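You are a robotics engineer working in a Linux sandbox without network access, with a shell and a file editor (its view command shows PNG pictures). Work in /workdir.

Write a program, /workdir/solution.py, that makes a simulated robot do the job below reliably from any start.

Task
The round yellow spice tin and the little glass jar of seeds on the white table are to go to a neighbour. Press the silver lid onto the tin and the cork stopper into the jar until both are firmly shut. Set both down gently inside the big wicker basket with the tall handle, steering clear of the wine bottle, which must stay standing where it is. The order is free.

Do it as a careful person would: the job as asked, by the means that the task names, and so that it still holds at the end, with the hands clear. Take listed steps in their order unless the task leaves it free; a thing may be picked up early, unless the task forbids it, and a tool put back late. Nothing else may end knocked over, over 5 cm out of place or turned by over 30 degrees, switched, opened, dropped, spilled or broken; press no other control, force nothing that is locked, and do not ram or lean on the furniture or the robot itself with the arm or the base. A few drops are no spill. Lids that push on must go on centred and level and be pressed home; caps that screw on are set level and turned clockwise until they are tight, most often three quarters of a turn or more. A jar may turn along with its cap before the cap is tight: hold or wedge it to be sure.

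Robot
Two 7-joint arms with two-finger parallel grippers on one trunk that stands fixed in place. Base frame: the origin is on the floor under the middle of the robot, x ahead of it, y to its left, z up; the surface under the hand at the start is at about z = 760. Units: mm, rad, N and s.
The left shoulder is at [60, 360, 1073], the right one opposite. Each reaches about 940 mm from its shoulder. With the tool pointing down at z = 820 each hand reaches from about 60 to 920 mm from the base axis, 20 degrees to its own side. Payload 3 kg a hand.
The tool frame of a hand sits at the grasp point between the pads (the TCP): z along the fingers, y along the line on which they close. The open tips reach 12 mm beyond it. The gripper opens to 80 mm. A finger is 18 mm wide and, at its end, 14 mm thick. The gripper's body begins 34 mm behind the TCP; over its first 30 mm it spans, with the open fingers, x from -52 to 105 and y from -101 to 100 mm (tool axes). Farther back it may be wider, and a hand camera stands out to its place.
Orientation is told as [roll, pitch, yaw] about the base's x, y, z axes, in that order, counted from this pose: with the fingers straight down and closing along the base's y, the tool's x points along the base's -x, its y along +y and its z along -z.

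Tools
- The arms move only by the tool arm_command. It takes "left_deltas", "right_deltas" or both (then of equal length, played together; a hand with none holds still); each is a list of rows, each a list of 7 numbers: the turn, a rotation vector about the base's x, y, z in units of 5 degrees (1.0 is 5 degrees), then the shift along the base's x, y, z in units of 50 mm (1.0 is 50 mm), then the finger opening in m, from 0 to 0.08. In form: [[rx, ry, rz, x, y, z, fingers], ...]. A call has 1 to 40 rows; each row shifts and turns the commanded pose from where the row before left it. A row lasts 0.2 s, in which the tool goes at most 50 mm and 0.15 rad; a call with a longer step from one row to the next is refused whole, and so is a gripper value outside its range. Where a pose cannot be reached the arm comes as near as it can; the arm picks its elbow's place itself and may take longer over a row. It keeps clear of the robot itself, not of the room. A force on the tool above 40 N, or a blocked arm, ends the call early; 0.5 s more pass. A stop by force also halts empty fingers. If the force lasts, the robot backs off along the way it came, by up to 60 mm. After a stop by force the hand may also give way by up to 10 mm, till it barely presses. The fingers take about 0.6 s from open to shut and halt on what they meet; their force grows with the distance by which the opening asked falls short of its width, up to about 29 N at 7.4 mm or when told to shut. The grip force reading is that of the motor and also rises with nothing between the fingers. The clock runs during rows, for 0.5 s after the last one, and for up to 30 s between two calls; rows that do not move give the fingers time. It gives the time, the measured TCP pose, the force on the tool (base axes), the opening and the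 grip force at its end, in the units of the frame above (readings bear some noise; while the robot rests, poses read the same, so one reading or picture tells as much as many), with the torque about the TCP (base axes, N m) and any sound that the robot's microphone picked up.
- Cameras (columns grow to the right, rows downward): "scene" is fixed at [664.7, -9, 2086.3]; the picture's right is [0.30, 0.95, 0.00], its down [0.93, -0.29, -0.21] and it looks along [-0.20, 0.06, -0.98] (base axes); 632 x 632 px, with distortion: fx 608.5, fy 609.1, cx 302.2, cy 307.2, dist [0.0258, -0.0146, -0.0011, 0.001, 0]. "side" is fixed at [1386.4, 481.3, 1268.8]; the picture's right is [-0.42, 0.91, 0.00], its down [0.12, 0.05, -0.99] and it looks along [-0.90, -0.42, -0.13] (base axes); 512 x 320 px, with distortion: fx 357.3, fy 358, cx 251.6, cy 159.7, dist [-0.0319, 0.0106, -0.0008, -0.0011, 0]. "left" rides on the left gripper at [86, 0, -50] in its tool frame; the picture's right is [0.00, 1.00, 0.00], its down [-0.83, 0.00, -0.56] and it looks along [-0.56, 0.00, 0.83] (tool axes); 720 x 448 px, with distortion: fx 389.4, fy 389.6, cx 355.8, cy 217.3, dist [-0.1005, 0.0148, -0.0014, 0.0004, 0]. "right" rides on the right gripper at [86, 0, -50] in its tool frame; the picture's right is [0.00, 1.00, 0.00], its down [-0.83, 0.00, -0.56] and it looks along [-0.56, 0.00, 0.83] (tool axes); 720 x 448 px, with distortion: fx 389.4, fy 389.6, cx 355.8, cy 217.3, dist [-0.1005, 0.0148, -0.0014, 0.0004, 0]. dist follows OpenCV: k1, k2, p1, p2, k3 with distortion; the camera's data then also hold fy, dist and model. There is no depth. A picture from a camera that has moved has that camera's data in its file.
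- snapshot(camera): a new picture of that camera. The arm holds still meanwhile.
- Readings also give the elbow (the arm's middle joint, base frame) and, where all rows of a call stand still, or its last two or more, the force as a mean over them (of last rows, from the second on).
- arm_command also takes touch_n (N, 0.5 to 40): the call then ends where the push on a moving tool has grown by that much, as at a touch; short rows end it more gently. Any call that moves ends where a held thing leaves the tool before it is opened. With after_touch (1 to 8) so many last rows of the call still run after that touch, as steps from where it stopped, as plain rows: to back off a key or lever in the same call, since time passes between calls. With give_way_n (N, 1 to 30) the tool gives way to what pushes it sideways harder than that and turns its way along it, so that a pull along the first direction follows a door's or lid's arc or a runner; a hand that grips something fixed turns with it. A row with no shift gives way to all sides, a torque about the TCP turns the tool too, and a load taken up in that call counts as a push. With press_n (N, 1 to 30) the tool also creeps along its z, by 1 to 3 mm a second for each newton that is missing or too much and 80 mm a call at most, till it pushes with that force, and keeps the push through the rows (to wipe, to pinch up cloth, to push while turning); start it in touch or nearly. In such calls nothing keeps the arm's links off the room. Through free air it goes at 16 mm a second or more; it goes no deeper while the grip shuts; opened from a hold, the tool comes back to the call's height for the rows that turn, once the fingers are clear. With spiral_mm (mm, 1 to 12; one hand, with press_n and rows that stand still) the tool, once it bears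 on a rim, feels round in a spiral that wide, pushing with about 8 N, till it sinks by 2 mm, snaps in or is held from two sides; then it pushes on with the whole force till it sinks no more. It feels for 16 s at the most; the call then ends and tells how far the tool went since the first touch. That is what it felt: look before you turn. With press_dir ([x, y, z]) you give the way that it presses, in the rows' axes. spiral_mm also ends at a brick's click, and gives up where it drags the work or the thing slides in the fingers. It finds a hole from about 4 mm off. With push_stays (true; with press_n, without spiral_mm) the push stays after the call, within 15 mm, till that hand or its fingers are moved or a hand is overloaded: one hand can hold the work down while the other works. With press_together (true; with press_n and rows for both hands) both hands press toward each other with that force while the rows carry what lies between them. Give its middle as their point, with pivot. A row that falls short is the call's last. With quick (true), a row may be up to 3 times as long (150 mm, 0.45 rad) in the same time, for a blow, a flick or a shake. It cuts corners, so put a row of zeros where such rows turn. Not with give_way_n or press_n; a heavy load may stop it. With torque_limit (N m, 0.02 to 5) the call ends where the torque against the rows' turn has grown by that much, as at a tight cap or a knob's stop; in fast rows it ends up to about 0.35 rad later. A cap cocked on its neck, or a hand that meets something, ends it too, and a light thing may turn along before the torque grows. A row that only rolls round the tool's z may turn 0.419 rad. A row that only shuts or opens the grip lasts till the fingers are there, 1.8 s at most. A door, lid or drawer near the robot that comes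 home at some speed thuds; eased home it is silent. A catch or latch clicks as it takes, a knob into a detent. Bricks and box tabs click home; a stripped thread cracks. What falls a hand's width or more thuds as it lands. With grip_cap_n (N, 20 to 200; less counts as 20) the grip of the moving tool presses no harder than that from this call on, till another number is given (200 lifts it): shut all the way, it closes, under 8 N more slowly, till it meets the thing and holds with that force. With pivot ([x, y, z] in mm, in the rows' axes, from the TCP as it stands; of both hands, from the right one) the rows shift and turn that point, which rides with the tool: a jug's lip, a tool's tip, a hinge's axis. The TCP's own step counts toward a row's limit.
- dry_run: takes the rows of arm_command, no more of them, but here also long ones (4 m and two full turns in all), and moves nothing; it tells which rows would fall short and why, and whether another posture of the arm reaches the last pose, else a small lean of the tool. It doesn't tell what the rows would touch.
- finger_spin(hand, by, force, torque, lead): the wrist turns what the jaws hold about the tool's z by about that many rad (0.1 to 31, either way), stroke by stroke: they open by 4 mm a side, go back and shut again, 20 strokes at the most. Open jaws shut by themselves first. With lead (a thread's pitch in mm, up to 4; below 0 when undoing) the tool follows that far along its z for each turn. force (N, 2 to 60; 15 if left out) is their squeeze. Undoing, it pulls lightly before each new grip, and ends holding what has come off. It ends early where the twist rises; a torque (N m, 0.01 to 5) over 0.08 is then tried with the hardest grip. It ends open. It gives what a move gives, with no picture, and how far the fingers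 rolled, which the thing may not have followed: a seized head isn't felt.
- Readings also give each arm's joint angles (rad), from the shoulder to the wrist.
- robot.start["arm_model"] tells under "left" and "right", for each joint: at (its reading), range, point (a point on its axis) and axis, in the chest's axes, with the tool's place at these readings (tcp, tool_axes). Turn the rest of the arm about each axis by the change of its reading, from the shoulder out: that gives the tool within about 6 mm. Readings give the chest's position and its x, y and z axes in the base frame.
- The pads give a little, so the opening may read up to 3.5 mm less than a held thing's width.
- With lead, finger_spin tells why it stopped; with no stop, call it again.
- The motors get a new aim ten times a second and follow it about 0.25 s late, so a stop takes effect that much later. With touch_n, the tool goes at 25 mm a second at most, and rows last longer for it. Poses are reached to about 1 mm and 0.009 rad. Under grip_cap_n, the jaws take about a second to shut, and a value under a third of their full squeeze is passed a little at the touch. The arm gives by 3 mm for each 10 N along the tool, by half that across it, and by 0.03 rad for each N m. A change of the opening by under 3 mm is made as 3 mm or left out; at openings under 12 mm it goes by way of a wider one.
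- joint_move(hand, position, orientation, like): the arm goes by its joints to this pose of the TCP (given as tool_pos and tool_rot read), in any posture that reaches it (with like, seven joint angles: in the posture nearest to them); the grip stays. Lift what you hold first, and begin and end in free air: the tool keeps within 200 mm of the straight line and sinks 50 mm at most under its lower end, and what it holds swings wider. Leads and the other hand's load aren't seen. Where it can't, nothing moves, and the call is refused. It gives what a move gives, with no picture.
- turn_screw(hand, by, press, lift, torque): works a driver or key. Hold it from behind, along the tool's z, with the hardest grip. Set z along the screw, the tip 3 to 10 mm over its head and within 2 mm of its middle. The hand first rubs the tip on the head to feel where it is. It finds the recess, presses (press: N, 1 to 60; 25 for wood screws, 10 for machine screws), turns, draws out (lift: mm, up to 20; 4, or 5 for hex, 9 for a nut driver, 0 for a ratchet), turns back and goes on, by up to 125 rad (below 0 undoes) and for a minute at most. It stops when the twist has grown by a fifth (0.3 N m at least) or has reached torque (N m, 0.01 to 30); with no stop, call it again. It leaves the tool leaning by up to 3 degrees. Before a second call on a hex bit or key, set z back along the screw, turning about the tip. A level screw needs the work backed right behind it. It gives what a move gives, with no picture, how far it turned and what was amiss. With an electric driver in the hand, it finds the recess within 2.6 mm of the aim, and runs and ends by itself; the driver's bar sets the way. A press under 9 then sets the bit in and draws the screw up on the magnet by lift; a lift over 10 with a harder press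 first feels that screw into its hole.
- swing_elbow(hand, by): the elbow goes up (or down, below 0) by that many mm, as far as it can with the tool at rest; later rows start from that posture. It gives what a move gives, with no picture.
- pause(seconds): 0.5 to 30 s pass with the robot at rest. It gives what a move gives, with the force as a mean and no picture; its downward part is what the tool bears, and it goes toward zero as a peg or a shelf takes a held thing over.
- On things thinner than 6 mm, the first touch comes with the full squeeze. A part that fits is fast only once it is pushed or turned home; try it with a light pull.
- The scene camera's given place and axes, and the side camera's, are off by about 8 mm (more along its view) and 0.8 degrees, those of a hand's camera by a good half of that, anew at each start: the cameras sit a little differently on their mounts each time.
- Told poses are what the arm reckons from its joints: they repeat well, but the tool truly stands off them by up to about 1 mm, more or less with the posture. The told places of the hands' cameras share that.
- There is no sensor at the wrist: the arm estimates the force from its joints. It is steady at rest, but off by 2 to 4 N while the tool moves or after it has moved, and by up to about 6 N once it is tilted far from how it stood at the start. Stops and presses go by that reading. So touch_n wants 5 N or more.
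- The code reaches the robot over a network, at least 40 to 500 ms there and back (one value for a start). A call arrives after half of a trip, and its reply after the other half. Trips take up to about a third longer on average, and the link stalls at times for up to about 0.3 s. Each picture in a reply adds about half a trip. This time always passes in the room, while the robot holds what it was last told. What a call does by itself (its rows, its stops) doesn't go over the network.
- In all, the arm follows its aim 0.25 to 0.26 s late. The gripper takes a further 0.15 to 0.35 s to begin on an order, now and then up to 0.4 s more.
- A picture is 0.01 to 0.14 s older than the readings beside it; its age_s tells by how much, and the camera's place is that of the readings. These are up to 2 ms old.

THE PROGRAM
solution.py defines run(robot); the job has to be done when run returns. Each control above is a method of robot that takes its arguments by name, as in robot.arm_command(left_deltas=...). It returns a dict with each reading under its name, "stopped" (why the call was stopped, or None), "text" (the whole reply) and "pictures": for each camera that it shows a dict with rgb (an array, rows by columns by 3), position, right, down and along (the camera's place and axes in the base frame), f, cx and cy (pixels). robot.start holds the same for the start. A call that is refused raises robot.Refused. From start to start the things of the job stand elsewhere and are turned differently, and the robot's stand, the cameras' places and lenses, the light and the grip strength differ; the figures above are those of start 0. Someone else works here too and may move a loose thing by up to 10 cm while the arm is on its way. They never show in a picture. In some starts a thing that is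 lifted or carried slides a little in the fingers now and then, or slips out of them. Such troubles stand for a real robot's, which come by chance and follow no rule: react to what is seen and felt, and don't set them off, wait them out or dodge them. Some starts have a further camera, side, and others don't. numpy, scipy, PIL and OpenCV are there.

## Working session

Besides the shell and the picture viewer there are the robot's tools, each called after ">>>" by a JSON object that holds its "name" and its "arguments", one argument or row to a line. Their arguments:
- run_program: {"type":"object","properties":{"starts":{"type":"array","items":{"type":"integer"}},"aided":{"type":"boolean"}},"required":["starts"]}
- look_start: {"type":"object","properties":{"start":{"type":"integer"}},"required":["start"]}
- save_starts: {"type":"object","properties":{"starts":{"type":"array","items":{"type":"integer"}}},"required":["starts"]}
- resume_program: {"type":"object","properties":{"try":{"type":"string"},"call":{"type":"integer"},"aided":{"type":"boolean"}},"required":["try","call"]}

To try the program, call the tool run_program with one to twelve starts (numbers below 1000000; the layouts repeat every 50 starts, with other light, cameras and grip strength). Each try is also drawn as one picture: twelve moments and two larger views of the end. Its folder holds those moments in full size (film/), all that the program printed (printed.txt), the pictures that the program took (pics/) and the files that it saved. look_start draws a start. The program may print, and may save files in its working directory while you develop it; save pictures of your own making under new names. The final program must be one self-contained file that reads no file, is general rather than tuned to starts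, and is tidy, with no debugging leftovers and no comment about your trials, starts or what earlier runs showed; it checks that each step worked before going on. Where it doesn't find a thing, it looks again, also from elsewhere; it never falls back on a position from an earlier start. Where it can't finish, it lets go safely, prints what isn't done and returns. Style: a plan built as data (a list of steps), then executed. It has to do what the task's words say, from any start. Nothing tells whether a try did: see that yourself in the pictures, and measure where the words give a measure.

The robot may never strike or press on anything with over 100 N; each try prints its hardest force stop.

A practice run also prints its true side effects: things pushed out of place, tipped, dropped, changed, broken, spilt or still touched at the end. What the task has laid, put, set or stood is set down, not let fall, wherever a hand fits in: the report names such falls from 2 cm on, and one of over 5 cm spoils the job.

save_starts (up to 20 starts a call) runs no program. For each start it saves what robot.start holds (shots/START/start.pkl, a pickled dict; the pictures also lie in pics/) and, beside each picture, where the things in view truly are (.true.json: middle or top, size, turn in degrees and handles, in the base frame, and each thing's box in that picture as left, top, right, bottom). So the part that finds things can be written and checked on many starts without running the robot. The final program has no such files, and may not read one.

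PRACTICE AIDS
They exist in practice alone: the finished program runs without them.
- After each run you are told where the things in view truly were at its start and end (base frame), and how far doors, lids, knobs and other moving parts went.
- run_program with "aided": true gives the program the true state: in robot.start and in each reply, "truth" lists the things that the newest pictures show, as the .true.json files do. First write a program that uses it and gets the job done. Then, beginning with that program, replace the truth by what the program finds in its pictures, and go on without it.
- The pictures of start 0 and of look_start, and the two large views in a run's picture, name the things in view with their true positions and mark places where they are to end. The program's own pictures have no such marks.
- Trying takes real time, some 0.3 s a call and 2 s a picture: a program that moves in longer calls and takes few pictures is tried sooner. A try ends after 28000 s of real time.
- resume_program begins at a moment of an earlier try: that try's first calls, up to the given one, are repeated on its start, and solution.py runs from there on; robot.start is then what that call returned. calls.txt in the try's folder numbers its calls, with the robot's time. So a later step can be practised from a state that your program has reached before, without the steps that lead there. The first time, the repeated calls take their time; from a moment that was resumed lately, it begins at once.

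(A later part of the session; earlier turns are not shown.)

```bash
        return {arm.load: match for match in matches[:1]}

    def bare_table(self):
        """Points on the table round which the scene camera sees nothing but its white."""
        view, spots = self.view("scene"), grid(np.arange(400, 830, 35), np.arange(-480, 420, 35), TABLE).reshape(-1, 3)
        pixels = view.project(spots[:, None] + lathe((35, 0), (70, 0)))
        return spots[(view.shows(pixels) & view.is_white(pixels)).mean(1) > 0.97]

    # -- matching

    def matches(self, view, thing, stances, reach, count=2, expected=False):
        """The likely matches for a thing within reach of the stances (foot, frame), the best first."""
        shape, step = self.world.shape(thing), {BASKET: 12.0, BOTTLE: 6.0}.get(thing, 3.0)
        view = view.wicker() if thing is BASKET else view
        peaks = [(*peak, frame) for foot, frame in stances for peak in view.peaks(shape, foot, frame, reach, step)[:count]]
        matches = []
        for _, foot, frame in sorted(peaks, key=lambda peak: -peak[0])[:count + len(stances)]:
            turning = thing is BASKET or abs(frame[2, 2]) < 0.9
            matches.append(view.fit(shape, foot, frame, 1.2 * step, (0, 0, 0.15 * turning)))
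            matches[-1].score = self.rate(view, thing, matches[-1], expected)
        return sorted((match for match in matches if match.score > 0.45), key=lambda match: -match.score)

    def rate(self, view, thing, match, expected):
        """How much a match looks like the thing, from 0 to 1; where it is expected, its outline is nearly enough."""
        world, shape = self.world, self.world.shape(thing)
        tones = view.tones_of(shape, match.foot, match.frame)
        score = match.support * min(match.visible / (0.35 if expected else 0.6), 1) ** 2 / (1 + ((match.size - 1) / 0.12) ** 4)
        if thing is BASKET:
            return score * (tones[0] is not None and tones[0][0] > 0.4)
        odd = [0.0 if tone is None else np.sum(((tone - np.clip(tone, part.least_tone, part.most_tone)) / [0.2, 0.06, 0.08]) ** 2)
               for part, tone in zip(world.parts(thing), tones)]
        if thing in world.shut:
            odd[0] = min(odd[0], 0.4)  # the side of a pot may show only its label
        if expected:
            return score / (1 + 0.1 * sum(odd))
        on_floor = (match.foot + np.vstack(shape) @ match.frame.T)[:, 2].min() > TABLE + BASKET_FLOOR / 2
        if on_floor != world.in_basket(match.foot, 0 if on_floor else 15):
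            return 0.0
        return score / (1 + sum(odd)) * (0.9 if on_floor else 0.4 + 0.6 * min(match.on_white / 0.7, 1))

    def stances(self, thing, xy):
        """The ways (foot, frame) in which a thing may be resting at a place."""
        world, frames, floors = self.world, [self.world.frame[thing]], [0.0]
        if thing is BASKET:
            frames = [turn(UP * yaw) for yaw in np.arange(12) * np.pi / 12]
        elif thing in world.tumbled:
            ends_differ = thing in CAP_OF  # a cap on its edge keeps the way it was thought to face
            yaws = heading(frames[0][:, 2]) + np.arange(-3, 9 if ends_differ else 3) * np.pi / 6
            frames = [np.eye(3), *(turn(UP * yaw) @ turn([0, np.pi / 2, 0]) for yaw in yaws)]
            frames += [FINGERS_DOWN] * ends_differ
        if thing in PIECES and world.in_basket(spot(xy, 0), 90 if thing in world.tumbled else 0):
            floors.append(BASKET_FLOOR)
        return [(world.rest(thing, xy, frame, floor), frame) for frame in frames for floor in floors]

    def search(self, view, things):
        """Look widely for things that are not where they were, giving each place to the one it suits best."""
        world, options = self.world, []
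        for thing in things:
            if thing in world.foot and (thing in self.known or thing not in PIECES):
                xy, reach, count = world.middle(thing), 180 if thing in world.tumbled else 120, 3
            else:
                xy, reach, count = self.TABLE_MIDDLE, self.TABLE_REACH, 10
            options.append([None, *self.matches(view, thing, self.stances(thing, xy), reach, count)[:3]])

        def worth(choice):
            taken = [match for match in choice if match]
            clash = any(np.linalg.norm((a.middle - b.middle)[:2]) < 28 for a, b in itertools.combinations(taken, 2))
            return -1 if clash else sum(match.score for match in taken)

        found = {thing: match for thing, match in zip(things, max(itertools.product(*options), key=worth)) if match}
        for thing, match in found.items():
            world.foot.pop(thing, None)
            self.record(view, thing, match)
            self.hide(view, thing)
        return found

    # -- filtering

    @staticmethod
    def slot(thing):
        return slice(18 + 2 * THINGS.index(thing), 20 + 2 * THINGS.index(thing))

    def loosen(self, thing, spread):
        """Take it that a thing is only within that spread of where it is thought to be."""
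        slot, self.weight[thing] = self.slot(thing), 0.0
        self.doubt[slot, :] = self.doubt[:, slot] = 0
        self.doubt[slot, slot] = np.eye(2) * spread ** 2

    def expect(self, view, thing, point, sureness=1.0):
        """How the place seen for a thing depends on the unknowns, and its covariance."""
        ray, first = point - view.position, 6 * self.CAMERAS.index(view.camera)
        flatten = np.c_[np.eye(2), -ray[:2] / min(ray[2], -1.0)]
        link = np.zeros((2, len(self.doubt)))
        link[:, first:first + 6] = -flatten @ np.r_[view.axes, np.cross(view.axes, ray)].T
        link[:, self.slot(thing)] = np.eye(2)
        noise = np.hypot(0.6 + thing.height / 200, 0.4 / view.scale(point)) / sureness
        return link, link @ self.doubt @ link.T + noise ** 2 * flatten @ flatten.T

    def record(self, view, thing, match):
        """Work a match into the places of all things and the cameras' mounts."""
        world, sureness = self.world, min(match.support * match.visible + 0.1, 1) ** 3
        surprise = (match.foot - world.foot.get(thing, match.foot))[:2]
        link, spread = self.expect(view, thing, match.middle, sureness)
        if thing not in world.foot or surprise @ np.linalg.solve(spread, surprise) > 25:
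            self.loosen(thing, 100)
            world.foot[thing], surprise = match.foot, np.zeros(2)
            link, spread = self.expect(view, thing, match.middle, sureness)
        self.weight[thing] += sureness ** 2
        swing = Rotation.from_matrix(match.frame @ world.frame[thing].T).as_rotvec()
        world.frame[thing] = turn(swing * sureness ** 2 / self.weight[thing]) @ world.frame[thing]
        gain = self.doubt @ link.T @ np.linalg.inv(spread)
        change = gain @ surprise
        self.doubt -= gain @ spread @ gain.T
        self.mounts += change[:18].reshape(3, 6)
        for other in world.foot:
            world.foot[other] = world.foot[other] + np.r_[change[self.slot(other)], 0]
        view.remount()
        return match
E
cat > src/60_job.py <<'E'


# ---------------------------------------------------------------- the job

class Job:
    """The steps of the job; each begins with empty hands and can be tried again."""

    TILTS = (0.0, 0.25, -0.25, 0.45)
    STROKE = (-0.55, 1.0)  # the tilts between which a hand can roll a piece over without touching the table
    LOOKOUTS = {"right": ((560, -300, -0.9), (640, -60, 0.0), (520, -80, -1.8)), "left": ((560, 300, 0.9), (640, 60, 0.0))}

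    def __init__(self, robot):
        self.world = World()
        self.arms = self.right, self.left = Arm(robot, "right", self.world), Arm(robot, "left", self.world)
        self.eyes = Eyes(robot, self.world, self.arms)
        self.chance = np.random.default_rng(0)
        self.bare_spots = np.zeros((0, 3))
        self.stowed = set()  # pots that have been set down in the basket
        self.failed_presses = dict.fromkeys(CAP_OF, 0)

    # -- the steps

    def survey(self):
        """Find everything, and let the hand's camera see it from several sides."""
        self.withdraw()
        self.eyes.look("scene", THINGS)
        self.bare_spots = self.eyes.bare_table()
        for thing in (BASKET, BOTTLE, *PIECES):
            self.search(thing)
        middle = np.mean([self.world.middle(piece) for piece in PIECES], 0)
        for _ in self.vantages(self.right, lambda: middle, (430, 330, 270)):
            self.eyes.look("right", set(PIECES) - self.eyes.known)
        for piece in set(PIECES) - self.eyes.known:
            self.locate(piece)
        for _ in self.vantages(self.right, lambda: spot(self.world.foot[BASKET], BASKET.height), (520,)):
            self.eyes.look("right")

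    def shut(self, pot):
        """Press a pot's cap onto it, centred and level, till it snaps home."""
        world, arm, cap = self.world, self.right, CAP_OF[pot]
        if pot in world.shut:
            return
        for piece in (pot, cap):
            self.make_ready(piece)
        tilt = self.capping_tilt(pot)
        self.pick(arm, cap, tilt)
        seat = self.hover(arm, pot, lambda: self.capping_tails(arm, pot, tilt))[-1]
        arm.retreat = [raised(seat, 45)]
        for height in (30, 8):
            arm.move(raised(seat, height))
        if self.has_slid(arm, 1.2) or np.linalg.norm(world.foot[pot][:2] - arm.load_place()[0][:2]) > 4:
            raise Trouble(f"the {cap.name} is no longer over the {pot.name}")
        seat[:2] = arm.pose[:2] + world.foot[pot][:2] - arm.load_place()[0][:2]
        arm.move(raised(seat, 6))
        arm.feel_down(raised(seat, -8))
        snapped = arm.press_till_snap()
        self.eyes.loosen(pot, 3)
        if not snapped:
            self.failed_presses[pot] += 1
            raise Trouble(f"the {cap.name} did not snap home")
        arm.load = None
        world.shut.add(pot)
        arm.fingers(2 * pot.radius + APPROACH)
        arm.back_out()
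        if pot not in self.eyes.look(arm.side, [pot]):
            self.locate(pot)

    def stow(self, pot):
        """Set a shut pot down on the basket's floor."""
        world = self.world
        if pot not in world.shut:
            raise Trouble(f"the {pot.name} is still open")
        if pot in world.tumbled or pot not in world.foot:
            self.locate(pot)
        if pot in self.stowed and world.upright(pot) and world.in_basket(world.foot[pot]):
            return
        self.make_ready(pot)
        self.eyes.look("scene", [BASKET])
        berth = self.plan_berth(pot)
        arm, tilt = berth.arm, berth.way[0, 4]
        if arm.unease(self.grips(pot, tilt), pot).min() > 6:
            self.bring(pot, arm, tilt)
        self.pick(arm, pot, tilt)
        self.line_up(berth)
        self.put(arm, berth.way, BASKET_FLOOR)
        self.stowed.add(pot)
        if pot not in self.eyes.look(arm.side):
            world.tumbled.add(pot)
            raise Trouble(f"the {pot.name} is not seen standing where it was set down")
        arm.back_out()

    def confirm(self, pot):
        """See that a pot still stands shut in the basket, and put it there if it does not."""
        self.withdraw()
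        if pot in self.stowed and pot not in self.eyes.look("scene"):
            self.locate(pot)
        self.stow(pot)

    def withdraw(self):
        for arm in sorted(self.arms, key=lambda arm: arm.pose[2]):
            arm.park()

    def empty_hands(self):
        """Back out of whatever a failed step has left, and set down what is still held."""
        for arm in self.arms:
            arm.back_out()
            if arm.load:
                self.set_down(arm, arm.load_tilt)

    # -- looking

    def search(self, thing):
        """Look for a thing whose place is not known: from above, then from high over the table with either hand."""
        if thing not in self.world.foot:
            self.withdraw()
            self.eyes.look("scene", [thing])
        for arm in self.arms:
            for x, y, yaw in self.LOOKOUTS[arm.side]:
                if thing not in self.world.foot:
                    self.make_way(arm)
                    arm.swing_to(np.array([x, y, SAFE_HEIGHT, yaw, 0.45]))
                    self.eyes.look(arm.side, [thing])
        if thing not in self.world.foot:
            raise Trouble(f"the {thing.name} is nowhere to be seen")

    def vantages(self, arm, target, distances):
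        """Bring the hand's camera to each distance from a target in turn, each time from another side."""
        used = []
        self.make_way(arm)
        for distance in distances:
            poses = np.array([[0, 0, 0, yaw, tilt] for yaw in YAWS for tilt in (0.0, 0.3)
                              if all(abs(wrap(yaw - other)) > 1.1 for other in used[-2:])])
            sights = axes_of(poses) @ CAMERA_ALONG * distance
            poses[:, :3] = target() - sights - axes_of(poses) @ CAMERA_PLACE
            clear = self.world.distance(target() - sights * np.linspace(0.1, 1, 30)[:, None, None], PIECES).min(0) > 20
            try:
                arm.go(poses[clear if clear.any() else ~clear, None], least_room=30)
            except NoWay:
                continue
            used.append(arm.pose[3])
            yield

    def locate(self, piece):
        """Look at a piece from several sides till two looks agree on where and how it rests."""
        world = self.world
        for _ in range(3):
            self.search(piece)
            arm = max(self.arms, key=lambda arm: (bool(arm.load), (arm is self.left) == (world.foot[piece][1] > 200)))
            last = np.inf
            for _ in self.vantages(arm, lambda: world.middle(piece), (350, 300, 350, 420)):
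                if piece in self.eyes.look(arm.side, [piece]):
                    now = np.r_[world.middle(piece), 20 * world.frame[piece][:, 2]]
                    if np.linalg.norm(now - last) < 9:
                        world.tumbled.discard(piece)
                        return
                    last = now
            if piece in world.tumbled:
                del world.foot[piece]
            world.tumbled.add(piece)
        raise Trouble(f"the {piece.name} cannot be made out")

    def hover(self, arm, piece, tails):
        """Go to the head of one of the tails over a piece, following the piece if a look shows it elsewhere."""
        world = self.world
        self.make_way(arm)
        for _ in range(5):
            before = world.foot[piece]
            tail = arm.go(tails(), [piece])
            if piece not in self.eyes.look(arm.side, [piece]):
                self.locate(piece)
                raise Trouble(f"the {piece.name} was not where it had been")
            if np.linalg.norm(world.foot[piece] - before) < 6:
                return tail + np.r_[world.foot[piece] - before, 0, 0]
        raise Trouble(f"the {piece.name} does not stay in its place")

    def has_slid(self, arm, by):
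        """Whether the hand's camera sees the load sit otherwise than when it was taken."""
        match = self.eyes.look(arm.side).get(arm.load)
        return arm.load_seen is not None and (match is None or np.linalg.norm(arm.in_tool(match.foot) - arm.load_seen) > by)

    # -- taking and setting down

    def make_way(self, arm):
        (self.left if arm is self.right else self.right).park()

    def grips(self, piece, tilt):
        """The poses in which a hand with that tilt can take a piece as it rests."""
        world = self.world
        middle, axis = world.middle(piece), world.frame[piece][:, 2]
        floor = BASKET_FLOOR if world.in_basket(middle) else 0.0
        point, yaws = spot(middle, floor + (POT_GRIP if piece in CAP_OF else CAP_GRIP + 3 * abs(tilt))), YAWS
        if world.lying(piece):
            point = spot(middle + axis * (9 if piece in CAP_OF else 0), floor + max(piece.radius, 18))
            yaws = heading(-axis) + np.array([0] if tilt == self.STROKE[0] else [0, np.pi])
        return np.array([[*point, yaw, tilt] for yaw in yaws])

    def handiest(self, piece):
        """The arm and tilt with which a piece is most easily taken."""
        costs = {(arm, tilt): arm.unease(self.grips(piece, tilt), piece).min() + 10 * abs(tilt) + 3 * (arm is self.left)
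                 for arm in self.arms for tilt in self.TILTS}
        return min(costs, key=costs.get)

    def pick(self, arm, piece, tilt):
        """Take a piece from the table and lift it."""
        world = self.world
        arm.fingers(2 * piece.radius + APPROACH)
        tail = self.hover(arm, piece, lambda: [[raised(grip, 85), grip] for grip in self.grips(piece, tilt)])
        arm.retreat, before = tail[:1], world.foot[piece]
        arm.move(raised(tail[1], 44 if piece in world.shut else 26))
        if piece not in self.eyes.look(arm.side, [piece]) or np.linalg.norm(world.foot[piece] - before) > 5:
            raise Trouble(f"the {piece.name} has moved")
        self.grip(arm, piece, tail[1] + np.r_[world.foot[piece] - before, 0, 0])

    def grip(self, arm, piece, pose):
        """Lower the open fingers round a piece, shut them, check the hold and back out with it."""
        world = self.world
        arm.move(pose, 5, touch_n=10.0)
        arm.fingers(0.0)
        self.eyes.loosen(piece, 4)
        self.stowed.discard(piece)
        if abs(arm.width - 2 * piece.radius + 1) > 4:
            arm.fingers(2 * piece.radius + APPROACH)
            world.tumbled.add(piece)
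            raise Trouble(f"the fingers did not close on the {piece.name}")
        arm.load, arm.load_tilt, arm.load_seen = piece, pose[4], None
        arm.load_foot, arm.load_frame = arm.in_tool(world.foot.pop(piece)) * [1, 0, 1], arm.axes.T @ world.frame[piece]
        match = self.eyes.look(arm.side).get(piece)
        if match:
            arm.load_seen = arm.in_tool(match.foot)
            sure = np.linalg.norm(arm.load_seen - arm.load_foot) < 3
            arm.load_foot = (arm.load_foot + (0.5 if sure else 1.0) * (arm.load_seen - arm.load_foot)) * [1, 0, 1]
        arm.move(raised(arm.pose, 20), 8)
        arm.back_out()

    def put(self, arm, tail, floor=0.0):
        """Lower the load along a tail of poses till it is borne, let go, and rise off it."""
        world, piece = self.world, arm.load
        arm.retreat = tail[-2::-1]
        slope = (tail[-2] - tail[-1]) / (tail[-2, 2] - tail[-1, 2])
        arm.move([*tail[1:-1], tail[-1] + (SAG + 8) * slope])
        arm.feel_down(tail[-1] - 14 * slope)
        if arm.pose[2] > tail[-1, 2] + 9 and arm.load_seen is not None and not self.has_slid(arm, 3):
            raise Trouble(f"the hand met something before the {piece.name} was down")
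        foot, frame = arm.load_place()
        arm.load = None
        arm.fingers(2 * piece.radius + RELEASE)
        world.frame[piece] = np.eye(3) if frame[2, 2] > 0.98 else frame
        world.foot[piece] = world.rest(piece, foot + frame[:, 2] * world.height(piece) / 2, world.frame[piece], floor)
        if frame[2, 2] <= 0.98:
            world.tumbled.add(piece)
        arm.move(tail[-2], 15)

    def set_down(self, arm, tilt, next_cost=lambda poses: 0.0):
        """Put the load on a bare spot of the table that suits the hand and whatever is to be done next."""
        world, piece = self.world, arm.load
        spots = self.bare_spots[(world.distance(self.bare_spots + 30 * UP) > 70) & ~world.in_basket(self.bare_spots, 60)]
        load = arm.load_foot + np.vstack(world.shape(piece)) @ arm.load_frame.T
        height = max(-(load @ axes_of([0, 0, 0, 0, tilt]).T)[:, 2].min(), 15)
        poses = np.array([[*spot(xy, height), yaw, tilt] for xy in spots for yaw in YAWS]).reshape(-1, 5)
        if not len(poses):
            raise Trouble("there is no bare spot on the table")
        cost = arm.unease(poses, piece) + next_cost(poses) + np.linalg.norm(poses[:, :2] - arm.pose[:2], axis=1) / 150
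        self.put(arm, arm.go([[raised(pose, 80), pose] for pose in poses[np.argsort(cost)[:12]]]))

    def bring(self, piece, to, tilt):
        """Move a piece to where the given arm can take it with that tilt."""
        arm, own_tilt = self.handiest(piece)
        self.pick(arm, piece, own_tilt)
        self.set_down(arm, own_tilt,
                      lambda poses: to.unease(tilted(poses, tilt), piece).reshape(-1, len(YAWS)).min(1).repeat(len(YAWS)))

    # -- putting right what has fallen

    def make_ready(self, piece):
        """See to it that a piece stands upright on the table."""
        world = self.world
        for _ in range(6):
            if piece in world.tumbled or piece not in world.foot:
                self.locate(piece)
            if world.in_basket(world.middle(piece)):
                self.fetch(piece)
            elif world.upright(piece):
                return
            else:
                self.roll_over(piece)
        raise Trouble(f"the {piece.name} will not stand")

    def roll_over(self, piece):
        """Give a piece a quarter turn toward upright, or first lay it where that can be done."""
        begin, end = self.STROKE
        arm, tilt = self.handiest(piece)
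        if np.isfinite(arm.unease(self.grips(piece, begin), piece).min()):
            last_of_cap = piece not in CAP_OF and self.world.lying(piece)
            self.pick(arm, piece, begin)
            tilt = 0.5 if last_of_cap else end  # a cap is leant over and settles flat by itself
        else:
            self.pick(arm, piece, tilt)
        self.set_down(arm, tilt, lambda poses: self.stroke_cost(arm, poses))

    def stroke_cost(self, arm, poses):
        """How awkward the next quarter turn would be with the load set down at each pose."""
        axes = axes_of(poses) @ arm.load_frame[:, 2]
        if axes[0, 2] > 0.7:
            return 0.0
        yaws = heading(-axes.T) if axes[0, 2] > -0.7 else poses[:, 3]
        return np.minimum(arm.unease(tilted(np.c_[poses[:, :3], yaws], self.STROKE[0]), arm.load), 50)

    def fetch(self, piece):
        """Take a piece that has fallen into the basket out again and put it on the table."""
        world = self.world
        berth = max((BerthSearch(arm, piece, grips=self.grips(piece, 0.0)).best(self.chance) for arm in self.arms),
                    key=lambda berth: berth.room)
        if berth.room < Arm.LEAST_ROOM:
            raise Trouble(f"the {piece.name} has fallen where no hand fits in")
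        arm, before = berth.arm, world.foot[piece]
        self.make_way(arm)
        arm.fingers(2 * piece.radius + RELEASE)
        self.line_up(berth, piece)
        arm.retreat = berth.way[-2::-1]
        arm.move(berth.way[1:-1])
        if piece not in self.eyes.look(arm.side, [piece]) or np.linalg.norm(world.foot[piece] - before) > 8:
            raise Trouble(f"the {piece.name} has moved")
        self.grip(arm, piece, berth.way[-1] + np.r_[world.foot[piece] - before, 0, 0])
        self.set_down(arm, arm.load_tilt, lambda poses: self.stroke_cost(arm, poses))

    # -- shutting

    def capping_tilt(self, pot):
        """The tilt with which the right hand can both take the cap and press it on, moving them closer if need be."""
        world, arm, cap = self.world, self.right, CAP_OF[pot]
        if self.failed_presses[pot] >= 2:  # a cap looks the same either way up
            self.failed_presses[pot] = 0
            world.frame[cap] = FINGERS_DOWN
            world.foot[cap] = world.rest(cap, world.foot[cap], FINGERS_DOWN)
            self.make_ready(cap)
        for _ in range(3):
            costs = {piece: np.array([arm.unease(raised(self.grips(piece, tilt), rise), piece).min() for tilt in self.TILTS])
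                     for piece, rise in ((cap, 0), (pot, pot.height + CAP_GRIP - POT_GRIP))}
            total = costs[cap] + costs[pot] + 10 * np.abs(self.TILTS)
            if np.isfinite(total.min()):
                return self.TILTS[total.argmin()]
            self.bring(max(costs, key=lambda piece: costs[piece][0]), arm, 0.0)
        raise Trouble(f"the {pot.name} and its {cap.name} cannot be reached")

    def capping_tails(self, arm, pot, tilt):
        """For each yaw: a pose from which the pot shows beyond the held cap, one over it and the one that seats the cap."""
        seats = np.array([[0, 0, 0, yaw, tilt] for yaw in YAWS])
        seats[:, :3] = self.world.foot[pot] + UP * pot.height - axes_of(seats) @ arm.load_foot
        return [[raised(seat, 35) + 30 * np.r_[np.cos(seat[3]), np.sin(seat[3]), 0, 0, 0], raised(seat, 35), seat]
                for seat in seats]

    # -- stowing

    def plan_berth(self, pot):
        """The berth that leaves most room, for this pot and for the one that is to follow."""
        world, place, options = self.world, self.world.foot[pot], []
        later = [other for other in world.shut - self.stowed if other is not pot]
        for arm in self.arms:
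            for inward in (0.07, 0.15) if later else (0.0, 0.02):
                berth = BerthSearch(arm, pot, inward).best(self.chance)
                world.foot[pot] = berth.way[-1, :3] - UP * POT_GRIP
                rooms = [berth.room] + [BerthSearch(arm, other).best(self.chance).room for other in later]
                options.append((min(rooms) - 4 * (arm is self.left), berth))
            world.foot[pot] = place
            room, berth = max(options, key=lambda option: option[0])
            if room >= 18:
                break
        return berth

    def line_up(self, berth, piece=None):
        """Go to the head of a way into the basket and make sure that it is still good."""
        arm = berth.arm
        arm.go([berth.way[:1]])
        arm.take_posture(berth.joints)
        self.eyes.look("scene", [BASKET])
        if arm.load and self.has_slid(arm, 5):
            raise Trouble(f"the {arm.load.name} has slid in the fingers")
        if not (self.world.in_basket(berth.way[-1, :3]) and arm.can_follow(berth.way, [piece])):
            raise Trouble("the way into the basket is not clear")


# ---------------------------------------------------------------- the plan

@dataclass(frozen=True)
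class Step:
    aim: str
    action: object
    things: tuple = ()
    tries: int = 7


PLAN = [
    Step("find the things on the table", Job.survey, tries=3),
    Step("press the lid onto the tin", Job.shut, (TIN,)),
    Step("press the cork into the jar", Job.shut, (JAR,)),
    Step("set the tin down in the basket", Job.stow, (TIN,)),
    Step("set the jar down in the basket", Job.stow, (JAR,)),
    Step("see that the tin stands shut in the basket", Job.confirm, (TIN,), 3),
    Step("see that the jar stands shut in the basket", Job.confirm, (JAR,), 3),
    Step("take the hands clear", Job.withdraw, tries=3),
]


def run(robot):
    job, undone = Job(robot), []
    for step in PLAN:
        for _ in range(step.tries):
            try:
                job.empty_hands()
                step.action(job, *step.things)
                break
            except (Trouble, robot.Refused) as trouble:
                print(f"{step.aim}: {trouble}")
        else:
            undone.append(step.aim)
    print("Not done: " + "; ".join(undone) if undone else "Both are shut and stand in the basket.")
E
python - <<'E'
s=open('/workdir/src/00_head.py').read()
s=s.replace('''    """A step did not go as it should."""
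''','''    """A step did not go as it should."""


class NoWay(Trouble):
    """An arm finds no clear way to where it is wanted."""
''')
open('/workdir/src/00_head.py','w').write(s)
s=open('/workdir/src/30_arm.py').read()
s=s.replace('raise Trouble(f"the {self.side} arm finds no clear way")','raise NoWay(f"the {self.side} arm finds no clear way")')
s=s.replace('def can_follow(self, way):','def can_follow(self, way, skip):').replace('self.balls(), [self.load])','self.balls(), skip)')
open('/workdir/src/30_arm.py','w').write(s)
s=open('/workdir/src/40_view.py').read()
s=s.replace('''    def __init__(self, picture, mount):
        self.picture, self.mount = picture, mount''','''    def __init__(self, picture, camera, mount):
        self.picture, self.camera, self.mount = picture, camera, mount''')
s=s.replace('''        return found

    def fit(''','''        return sorted(found, key=lambda peak: -peak[0])

    def fit(''')
open('/workdir/src/40_view.py','w').write(s)
E
cat > src/harness.py <<'E'


# ================================================================ development harness
import builtins, time, traceback, functools, pickle
TRACE=open('trace.txt','w'); NAMES={'saffron tin':TIN,'tomato seed jar':JAR,'tin lid':LID,'cork stopper':CORK,'market basket':BASKET,'wine bottle':BOTTLE}
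np.set_printoptions(precision=1,suppress=True,linewidth=200)
TRUTH={}; STATE=dict(t=0,depth=0,snaps=0)
def log(*a): builtins.print('  '*STATE['depth'],*a,file=TRACE,flush=True)
def print(*a): log('!!',*a); builtins.print('t%.0f'%STATE['t'],str(a[0])[:150])
def take(r):
    STATE['t']=r.get('time_s',STATE['t'])
    for t in r.get('truth',()):
        if t['name'] in NAMES:
            p=NAMES[t['name']]
            if p in (BASKET,BOTTLE) and p in TRUTH and np.abs(np.subtract(t['centre'],TRUTH[p]['centre'])).max()>1: print('SHIFTED %s %s %s'%(p.name,TRUTH[p]['centre'],t['centre']))
            TRUTH[p]=t
_note=Arm.note
def note(a,r):
    _note(a,r); take(r); rel=''
    if a.load in TRUTH: t=TRUTH[a.load]; rel='load %s %s tilt %s'%(a.load.name,a.in_tool(np.array(t['centre'])),t['tilt'])
    log('t%.1f'%r['time_s'],a.side[0],np.round(a.pose,2).tolist(),'F',r[a.side+'_contact_force'],'w',a.width,a.squeeze,rel,r.get('heard') or '',(r.get('stopped') or '')[:90])
Arm.note=note
_look=Eyes.look
def look(e,cam,wanted=()):
    t0=time.process_time(); seen=_look(e,cam,wanted); s=''
    for p,m in seen.items():
        s+=' %s %.2f'%(p.name,m.score)
        if p in TRUTH:
            foot,fr=(e.world.foot[p],e.world.frame[p]) if p in e.world.foot else (m.foot,m.frame)
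            s+=str(foot+fr[:,2]*(180 if p is BASKET else p.height/2)-TRUTH[p]['centre']).replace('[ ','[')
            if p is BASKET: s+='%.1f'%np.degrees(wrap(2*(heading(fr[:,0])-np.radians(TRUTH[p]['yaw'])))/2)
            elif fr[2,2]<.9 or TRUTH[p]['tilt']>10: s+='AX%s/%s'%(fr[:,2],TRUTH[p]['tilt'])
    log('LOOK',STATE['snaps'],cam,'want',[w.name for w in wanted],s,'cpu %.1f'%(time.process_time()-t0)); return seen
Eyes.look=look
def traced(name,f):
    @functools.wraps(f)
    def g(s,*a,**k):
        log('>',name,*[getattr(x,'name',getattr(x,'side',round(x,2) if isinstance(x,float) else '')) for x in a]); STATE['depth']+=1
        try: out=f(s,*a,**k)
        finally: STATE['depth']-=1
        if isinstance(out,Berth): log('BERTH',out.arm.side,round(out.room,1),np.round(out.way[[0,-1]],2).tolist())
        elif name in('has_slid','capping_tilt'): log('=',out)
        return out
    return g
for n in 'survey shut stow confirm locate has_slid pick put set_down bring roll_over fetch capping_tilt plan_berth line_up'.split(): setattr(Job,n,traced(n,getattr(Job,n)))
PLAN=[Step(s.aim,getattr(Job,s.action.__name__),s.things,s.tries) for s in PLAN]
_press=Arm.press_till_snap
def press(a):
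    p=TIN if a.load is LID else JAR
    if p in TRUTH and a.load in TRUTH: log('PRESS offset',np.subtract(TRUTH[a.load]['centre'],TRUTH[p]['centre']))
    return _press(a)
Arm.press_till_snap=press
class Spy:
    def __init__(s,r): s._r=r
    def __getattr__(s,n): return getattr(s._r,n)
    def snapshot(s,camera): r=s._r.snapshot(camera=camera); take(r); STATE['snaps']+=1; return r
_run=run
def run(robot):
    try: _run(Spy(robot))
    except Exception: builtins.print(traceback.format_exc()[-1500:])
E
cat > build.sh <<'E'
#!/bin/sh
cd /workdir/src && cat 00_head.py 10_world.py 20_kin.py 30_arm.py 40_view.py 50_eyes.py 60_job.py "$@" > ../solution.py && python -m py_compile ../solution.py
E
chmod +x build.sh && ./build.sh harness.py && wc -l solution.py && python t_e2.py 2>&1 | cut -c1-330
```

```text
1497 solution.py
Traceback (most recent call last):
  File "/workdir/t_e2.py", line 17, in <module>
    w,ey=replay(r,hook); print(r,' '.join(out).replace('[ ','['))
         ~~~~~~^^^^^^^^
  File "/workdir/t_ey.py", line 20, in replay
    if now and not a.load: a.load=now; a.load_foot=a.axes.T@(w.foot.pop(now)-a.pose[:3]); a.load_foot[1]=0; a.load_frame=a.axes.T@w.frame[now]; ey.forget(now)
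                                                                                                                                                ^^^^^^^^^
AttributeError: 'Eyes' object has no attribute 'forget'
```

```bash
cd /workdir && ls && cat build.sh && wc -l src/* && cat src/00_head.py src/10_world.py
```

```text
__pycache__
build.sh
data.py
dev.py
ev.py
ex1.py
ex2.py
ex3.py
ex4.py
ex5.py
lib0.py
mont.py
old
ov1.py
ov2.py
ov3.py
pics
pm.py
runs
shots
solution.py
src
start0
t_b3.py
t_b4.py
t_be.py
t_be2.py
t_bk.py
t_bk2.py
t_bs.py
t_col.py
t_e2.py
t_e3.py
t_e4.py
t_ey.py
t_fit.py
t_gh.py
t_gs.py
t_ik.py
t_j.py
t_pl.py
t_sh.py
t_st.py
t_wk.py
tab.py
trace.txt
v
#!/bin/sh
cd /workdir/src && cat 00_head.py 10_world.py 20_kin.py 30_arm.py 40_view.py 50_eyes.py 60_job.py "$@" > ../solution.py && python -m py_compile ../solution.py
  103 src/00_head.py
   99 src/10_world.py
  134 src/20_kin.py
  306 src/30_arm.py
  200 src/40_view.py
  179 src/50_eyes.py
  416 src/60_job.py
  186 src/aided_job.py
   60 src/harness.py
 1683 total
"""Shut the spice tin and the seed jar and set both down in the tall-handled basket.

Lengths are in mm, angles in rad, forces in N; places are in the robot's base frame.
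A hand's pose is (x, y, z, yaw, tilt), the tilt being about the line on which the fingers close.
A tone is (lightness, redness, yellowness) on a log scale, counted from the white of the table.
"""
import copy
import itertools
from dataclasses import dataclass

import cv2
import numpy as np
from scipy import ndimage
from scipy.spatial.transform import Rotation

TABLE = 760.0
SAFE_HEIGHT = TABLE + 470  # from here up a hand and its load are clear of handle and bottle
UP = np.array([0.0, 0.0, 1.0])
FINGERS_DOWN = np.diag([-1.0, 1.0, -1.0])
CAMERA_PLACE = np.array([86.0, 0.0, -50.0])
CAMERA_ALONG = np.array([-0.56, 0.0, 0.83])
YAWS = np.radians(np.arange(0, 360, 20))


@dataclass(frozen=True)
class Thing:
    """Something on the table, with the range of its tone."""
    name: str
    radius: float
    height: float
    least_tone: tuple = ()
    most_tone: tuple = ()


TIN = Thing("tin", 24.0, 44.0, (-1.3, 0.12, 0.42), (0.0, 0.22, 0.9))
JAR = Thing("jar", 21.0, 45.0, (-1.3, 0.06, 0.18), (0.0, 0.14, 0.38))
LID = Thing("lid", 25.0, 12.0, (-1.1, -0.1, -0.1), (0.3, 0.06, 0.1))
CORK = Thing("cork", 16.0, 13.0, (-1.3, 0.18, 0.26), (-0.1, 0.26, 0.37))
BOTTLE = Thing("bottle", 37.0, 302.0, (-2.5, -0.12, -0.08), (-0.9, 0.06, 0.14))
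BASKET = Thing("basket", 200.0, 160.0)
PIECES = (TIN, JAR, LID, CORK)
THINGS = (*PIECES, BOTTLE, BASKET)
CAP_OF = {TIN: LID, JAR: CORK}

BOTTLE_SHOULDER, BOTTLE_NECK = 225.0, 16.0
BASKET_FOOT, BASKET_RIM = np.array([156.0, 121.0]), np.array([193.0, 153.0])  # half axes of the wall
BASKET_FLOOR, RIM_RADIUS = 13.0, 8.0
HANDLE_ROOT, HANDLE_ARCH, HANDLE_RADIUS = 130.0, np.array([160.0, 220.0]), 9.5

CAP_GRIP, POT_GRIP = 16.0, 37.0  # how high above its foot a piece is taken
APPROACH, RELEASE = 24.0, 15.0  # how much wider than a piece the fingers open to take it and to let it go
SAG = 22.0  # how far a pot can slide down and still be in the fingers


class Trouble(Exception):
    """A step did not go as it should."""


class NoWay(Trouble):
    """An arm finds no clear way to where it is wanted."""


def unit(v):
    return v / np.linalg.norm(v, axis=-1, keepdims=True)


def turn(rotvec):
    return Rotation.from_rotvec(rotvec).as_matrix()


def wrap(angle):
    return (angle + np.pi) % (2 * np.pi) - np.pi


def heading(v):
    return np.arctan2(v[1], v[0])


def spot(xy, height):
    """The point at a height over a place on the table."""
    return np.array([xy[0], xy[1], TABLE + height])


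def grid(xs, ys, z=0.0):
    return np.stack(np.meshgrid(xs, ys, z), -1)[:, :, 0]


def axes_of(pose):
    """The tool's axes for one pose or many."""
    return Rotation.from_euler("ZY", np.asarray(pose)[..., 3:5]).as_matrix() @ FINGERS_DOWN


def raised(pose, by):
    return np.asarray(pose) + [0, 0, by, 0, 0]


def tilted(poses, tilt):
    return np.c_[poses[:, :4], np.full(len(poses), tilt)]


def travel(shift):
    """The length of a change of pose, turns counted in."""
    return np.linalg.norm(shift * [1, 1, 1, 150, 250], axis=-1)


# ---------------------------------------------------------------- what stands on the table

def oval_distance(x, y, a, b):
    """Signed distance from an ellipse with the half axes a and b."""
    level = np.sqrt((x / a) ** 2 + (y / b) ** 2)
    slope = np.sqrt((x / a ** 2) ** 2 + (y / b ** 2) ** 2) + 1e-9
    return np.where(level > 0.2, level * (level - 1) / slope, -0.8 * np.minimum(a, b))


def post_distance(points, xy, radius, top):
    """Distance from an upright cylinder that ends at the height top."""
    aside = np.sqrt((points[..., 0] - xy[0]) ** 2 + (points[..., 1] - xy[1]) ** 2) - radius
    above = points[..., 2] - top
    return np.sqrt(np.maximum(aside, 0) ** 2 + np.maximum(above, 0) ** 2) + np.minimum(np.maximum(aside, above), 0)


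def basket_distance(u, v, z):
    """Distance from the basket's wall and handle, for points given along, across and above it."""
    share = np.clip(z / BASKET.height, 0, 1)
    a, b = (foot + (rim - foot) * share for foot, rim in zip(BASKET_FOOT, BASKET_RIM))
    wall = np.sqrt(oval_distance(u, v, a, b) ** 2 + np.maximum(z - BASKET.height, 0) ** 2) - RIM_RADIUS + 3 * (1 - share)
    arch = oval_distance(v, np.maximum(z - HANDLE_ROOT, 0), *HANDLE_ARCH)
    handle = np.sqrt(u ** 2 + arch ** 2 + np.minimum(z - HANDLE_ROOT, 0) ** 2) - HANDLE_RADIUS
    return np.minimum(wall, handle)


def lathe(*rings):
    """Points on a convex body of (radius or half axes, height) rings."""
    round_ = np.linspace(0, 2 * np.pi, 48, endpoint=False)
    circle = np.c_[np.cos(round_), np.sin(round_)]
    return np.vstack([np.c_[circle * radius, np.full(48, height)] for radius, height in rings])


def drum(radius, height, bevel):
    return lathe((radius - bevel, 0), (radius, bevel), (radius, height - bevel), (radius - bevel, height))


# What the cameras see of each thing, as convex parts.
SHAPES = {TIN: [drum(23.2, 43.5, 1)], JAR: [drum(20.1, 45, 1.2)], LID: [drum(24.3, 11, 0.8)], CORK: [drum(15.4, 13.3, 1.9)],
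          BOTTLE: [lathe((36, 0), (36, 185), (28, 210), (15, 228)), lathe((14.5, 225), (14.5, BOTTLE.height))],
          BASKET: [lathe((BASKET_FOOT + 1, 0), (BASKET_RIM + 10, BASKET.height - 1))]}


class World:
    """Where things are, as last seen or set down."""

    def __init__(self):
        self.foot = {}  # thing -> the middle of its underside
        self.frame = dict.fromkeys(THINGS, np.eye(3))  # thing -> its axes, z leading from there to its top
        self.shut = set()
        self.tumbled = set()  # pieces that may have come to rest any way up

    def parts(self, thing):
        return (thing, CAP_OF[thing]) if thing in self.shut else (thing,)

    def height(self, thing):
        return sum(part.height for part in self.parts(thing))

    def shape(self, thing):
        return [cloud + UP * thing.height * i for i, part in enumerate(self.parts(thing)) for cloud in SHAPES[part]]

    def middle(self, thing):
        return self.foot[thing] + self.frame[thing][:, 2] * self.height(thing) / 2

    def upright(self, thing):
        return self.frame[thing][2, 2] > 0.9

    def lying(self, thing):
        return abs(self.frame[thing][2, 2]) < 0.9

    def rest(self, thing, xy, frame, floor=0.0):
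        """Where the foot of a thing is when it rests in that frame with its middle over a place."""
        points = (np.vstack(self.shape(thing)) - UP * self.height(thing) / 2) @ frame.T
        return spot(xy, floor - points[:, 2].min()) - frame[:, 2] * self.height(thing) / 2

    def from_basket(self, points):
        """The points' coordinates along, across and above the basket."""
        return np.moveaxis((points - self.foot[BASKET]) @ self.frame[BASKET], -1, 0)

    def in_basket(self, points, margin=0.0):
        return BASKET in self.foot and oval_distance(*self.from_basket(points)[:2], *BASKET_FOOT) < margin

    def distance(self, points, skip=()):
        """How far the points are from everything but the pieces to skip."""
        near = basket_distance(*self.from_basket(points)) if BASKET in self.foot else np.full(points.shape[:-1], 999.0)
        if BOTTLE in self.foot:
            for radius, height in ((BOTTLE.radius, BOTTLE_SHOULDER), (BOTTLE_NECK, BOTTLE.height)):
                near = np.minimum(near, post_distance(points, self.foot[BOTTLE], radius, TABLE + height))
        low = points[..., 2] < TABLE + 170
        lows = points[low]
        for piece in PIECES:
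            if piece in self.foot and piece not in skip:
                half, middle = self.height(piece) / 2, self.middle(piece)
                radius, top = (np.hypot(piece.radius, half), piece.radius) if self.lying(piece) else (piece.radius, half)
                credit = 6.0 if self.in_basket(middle) else 10.0  # pieces are known more closely than the basket
                near[low] = np.minimum(near[low], post_distance(lows, middle, radius + 1, middle[2] + top) + credit)
        return near
```

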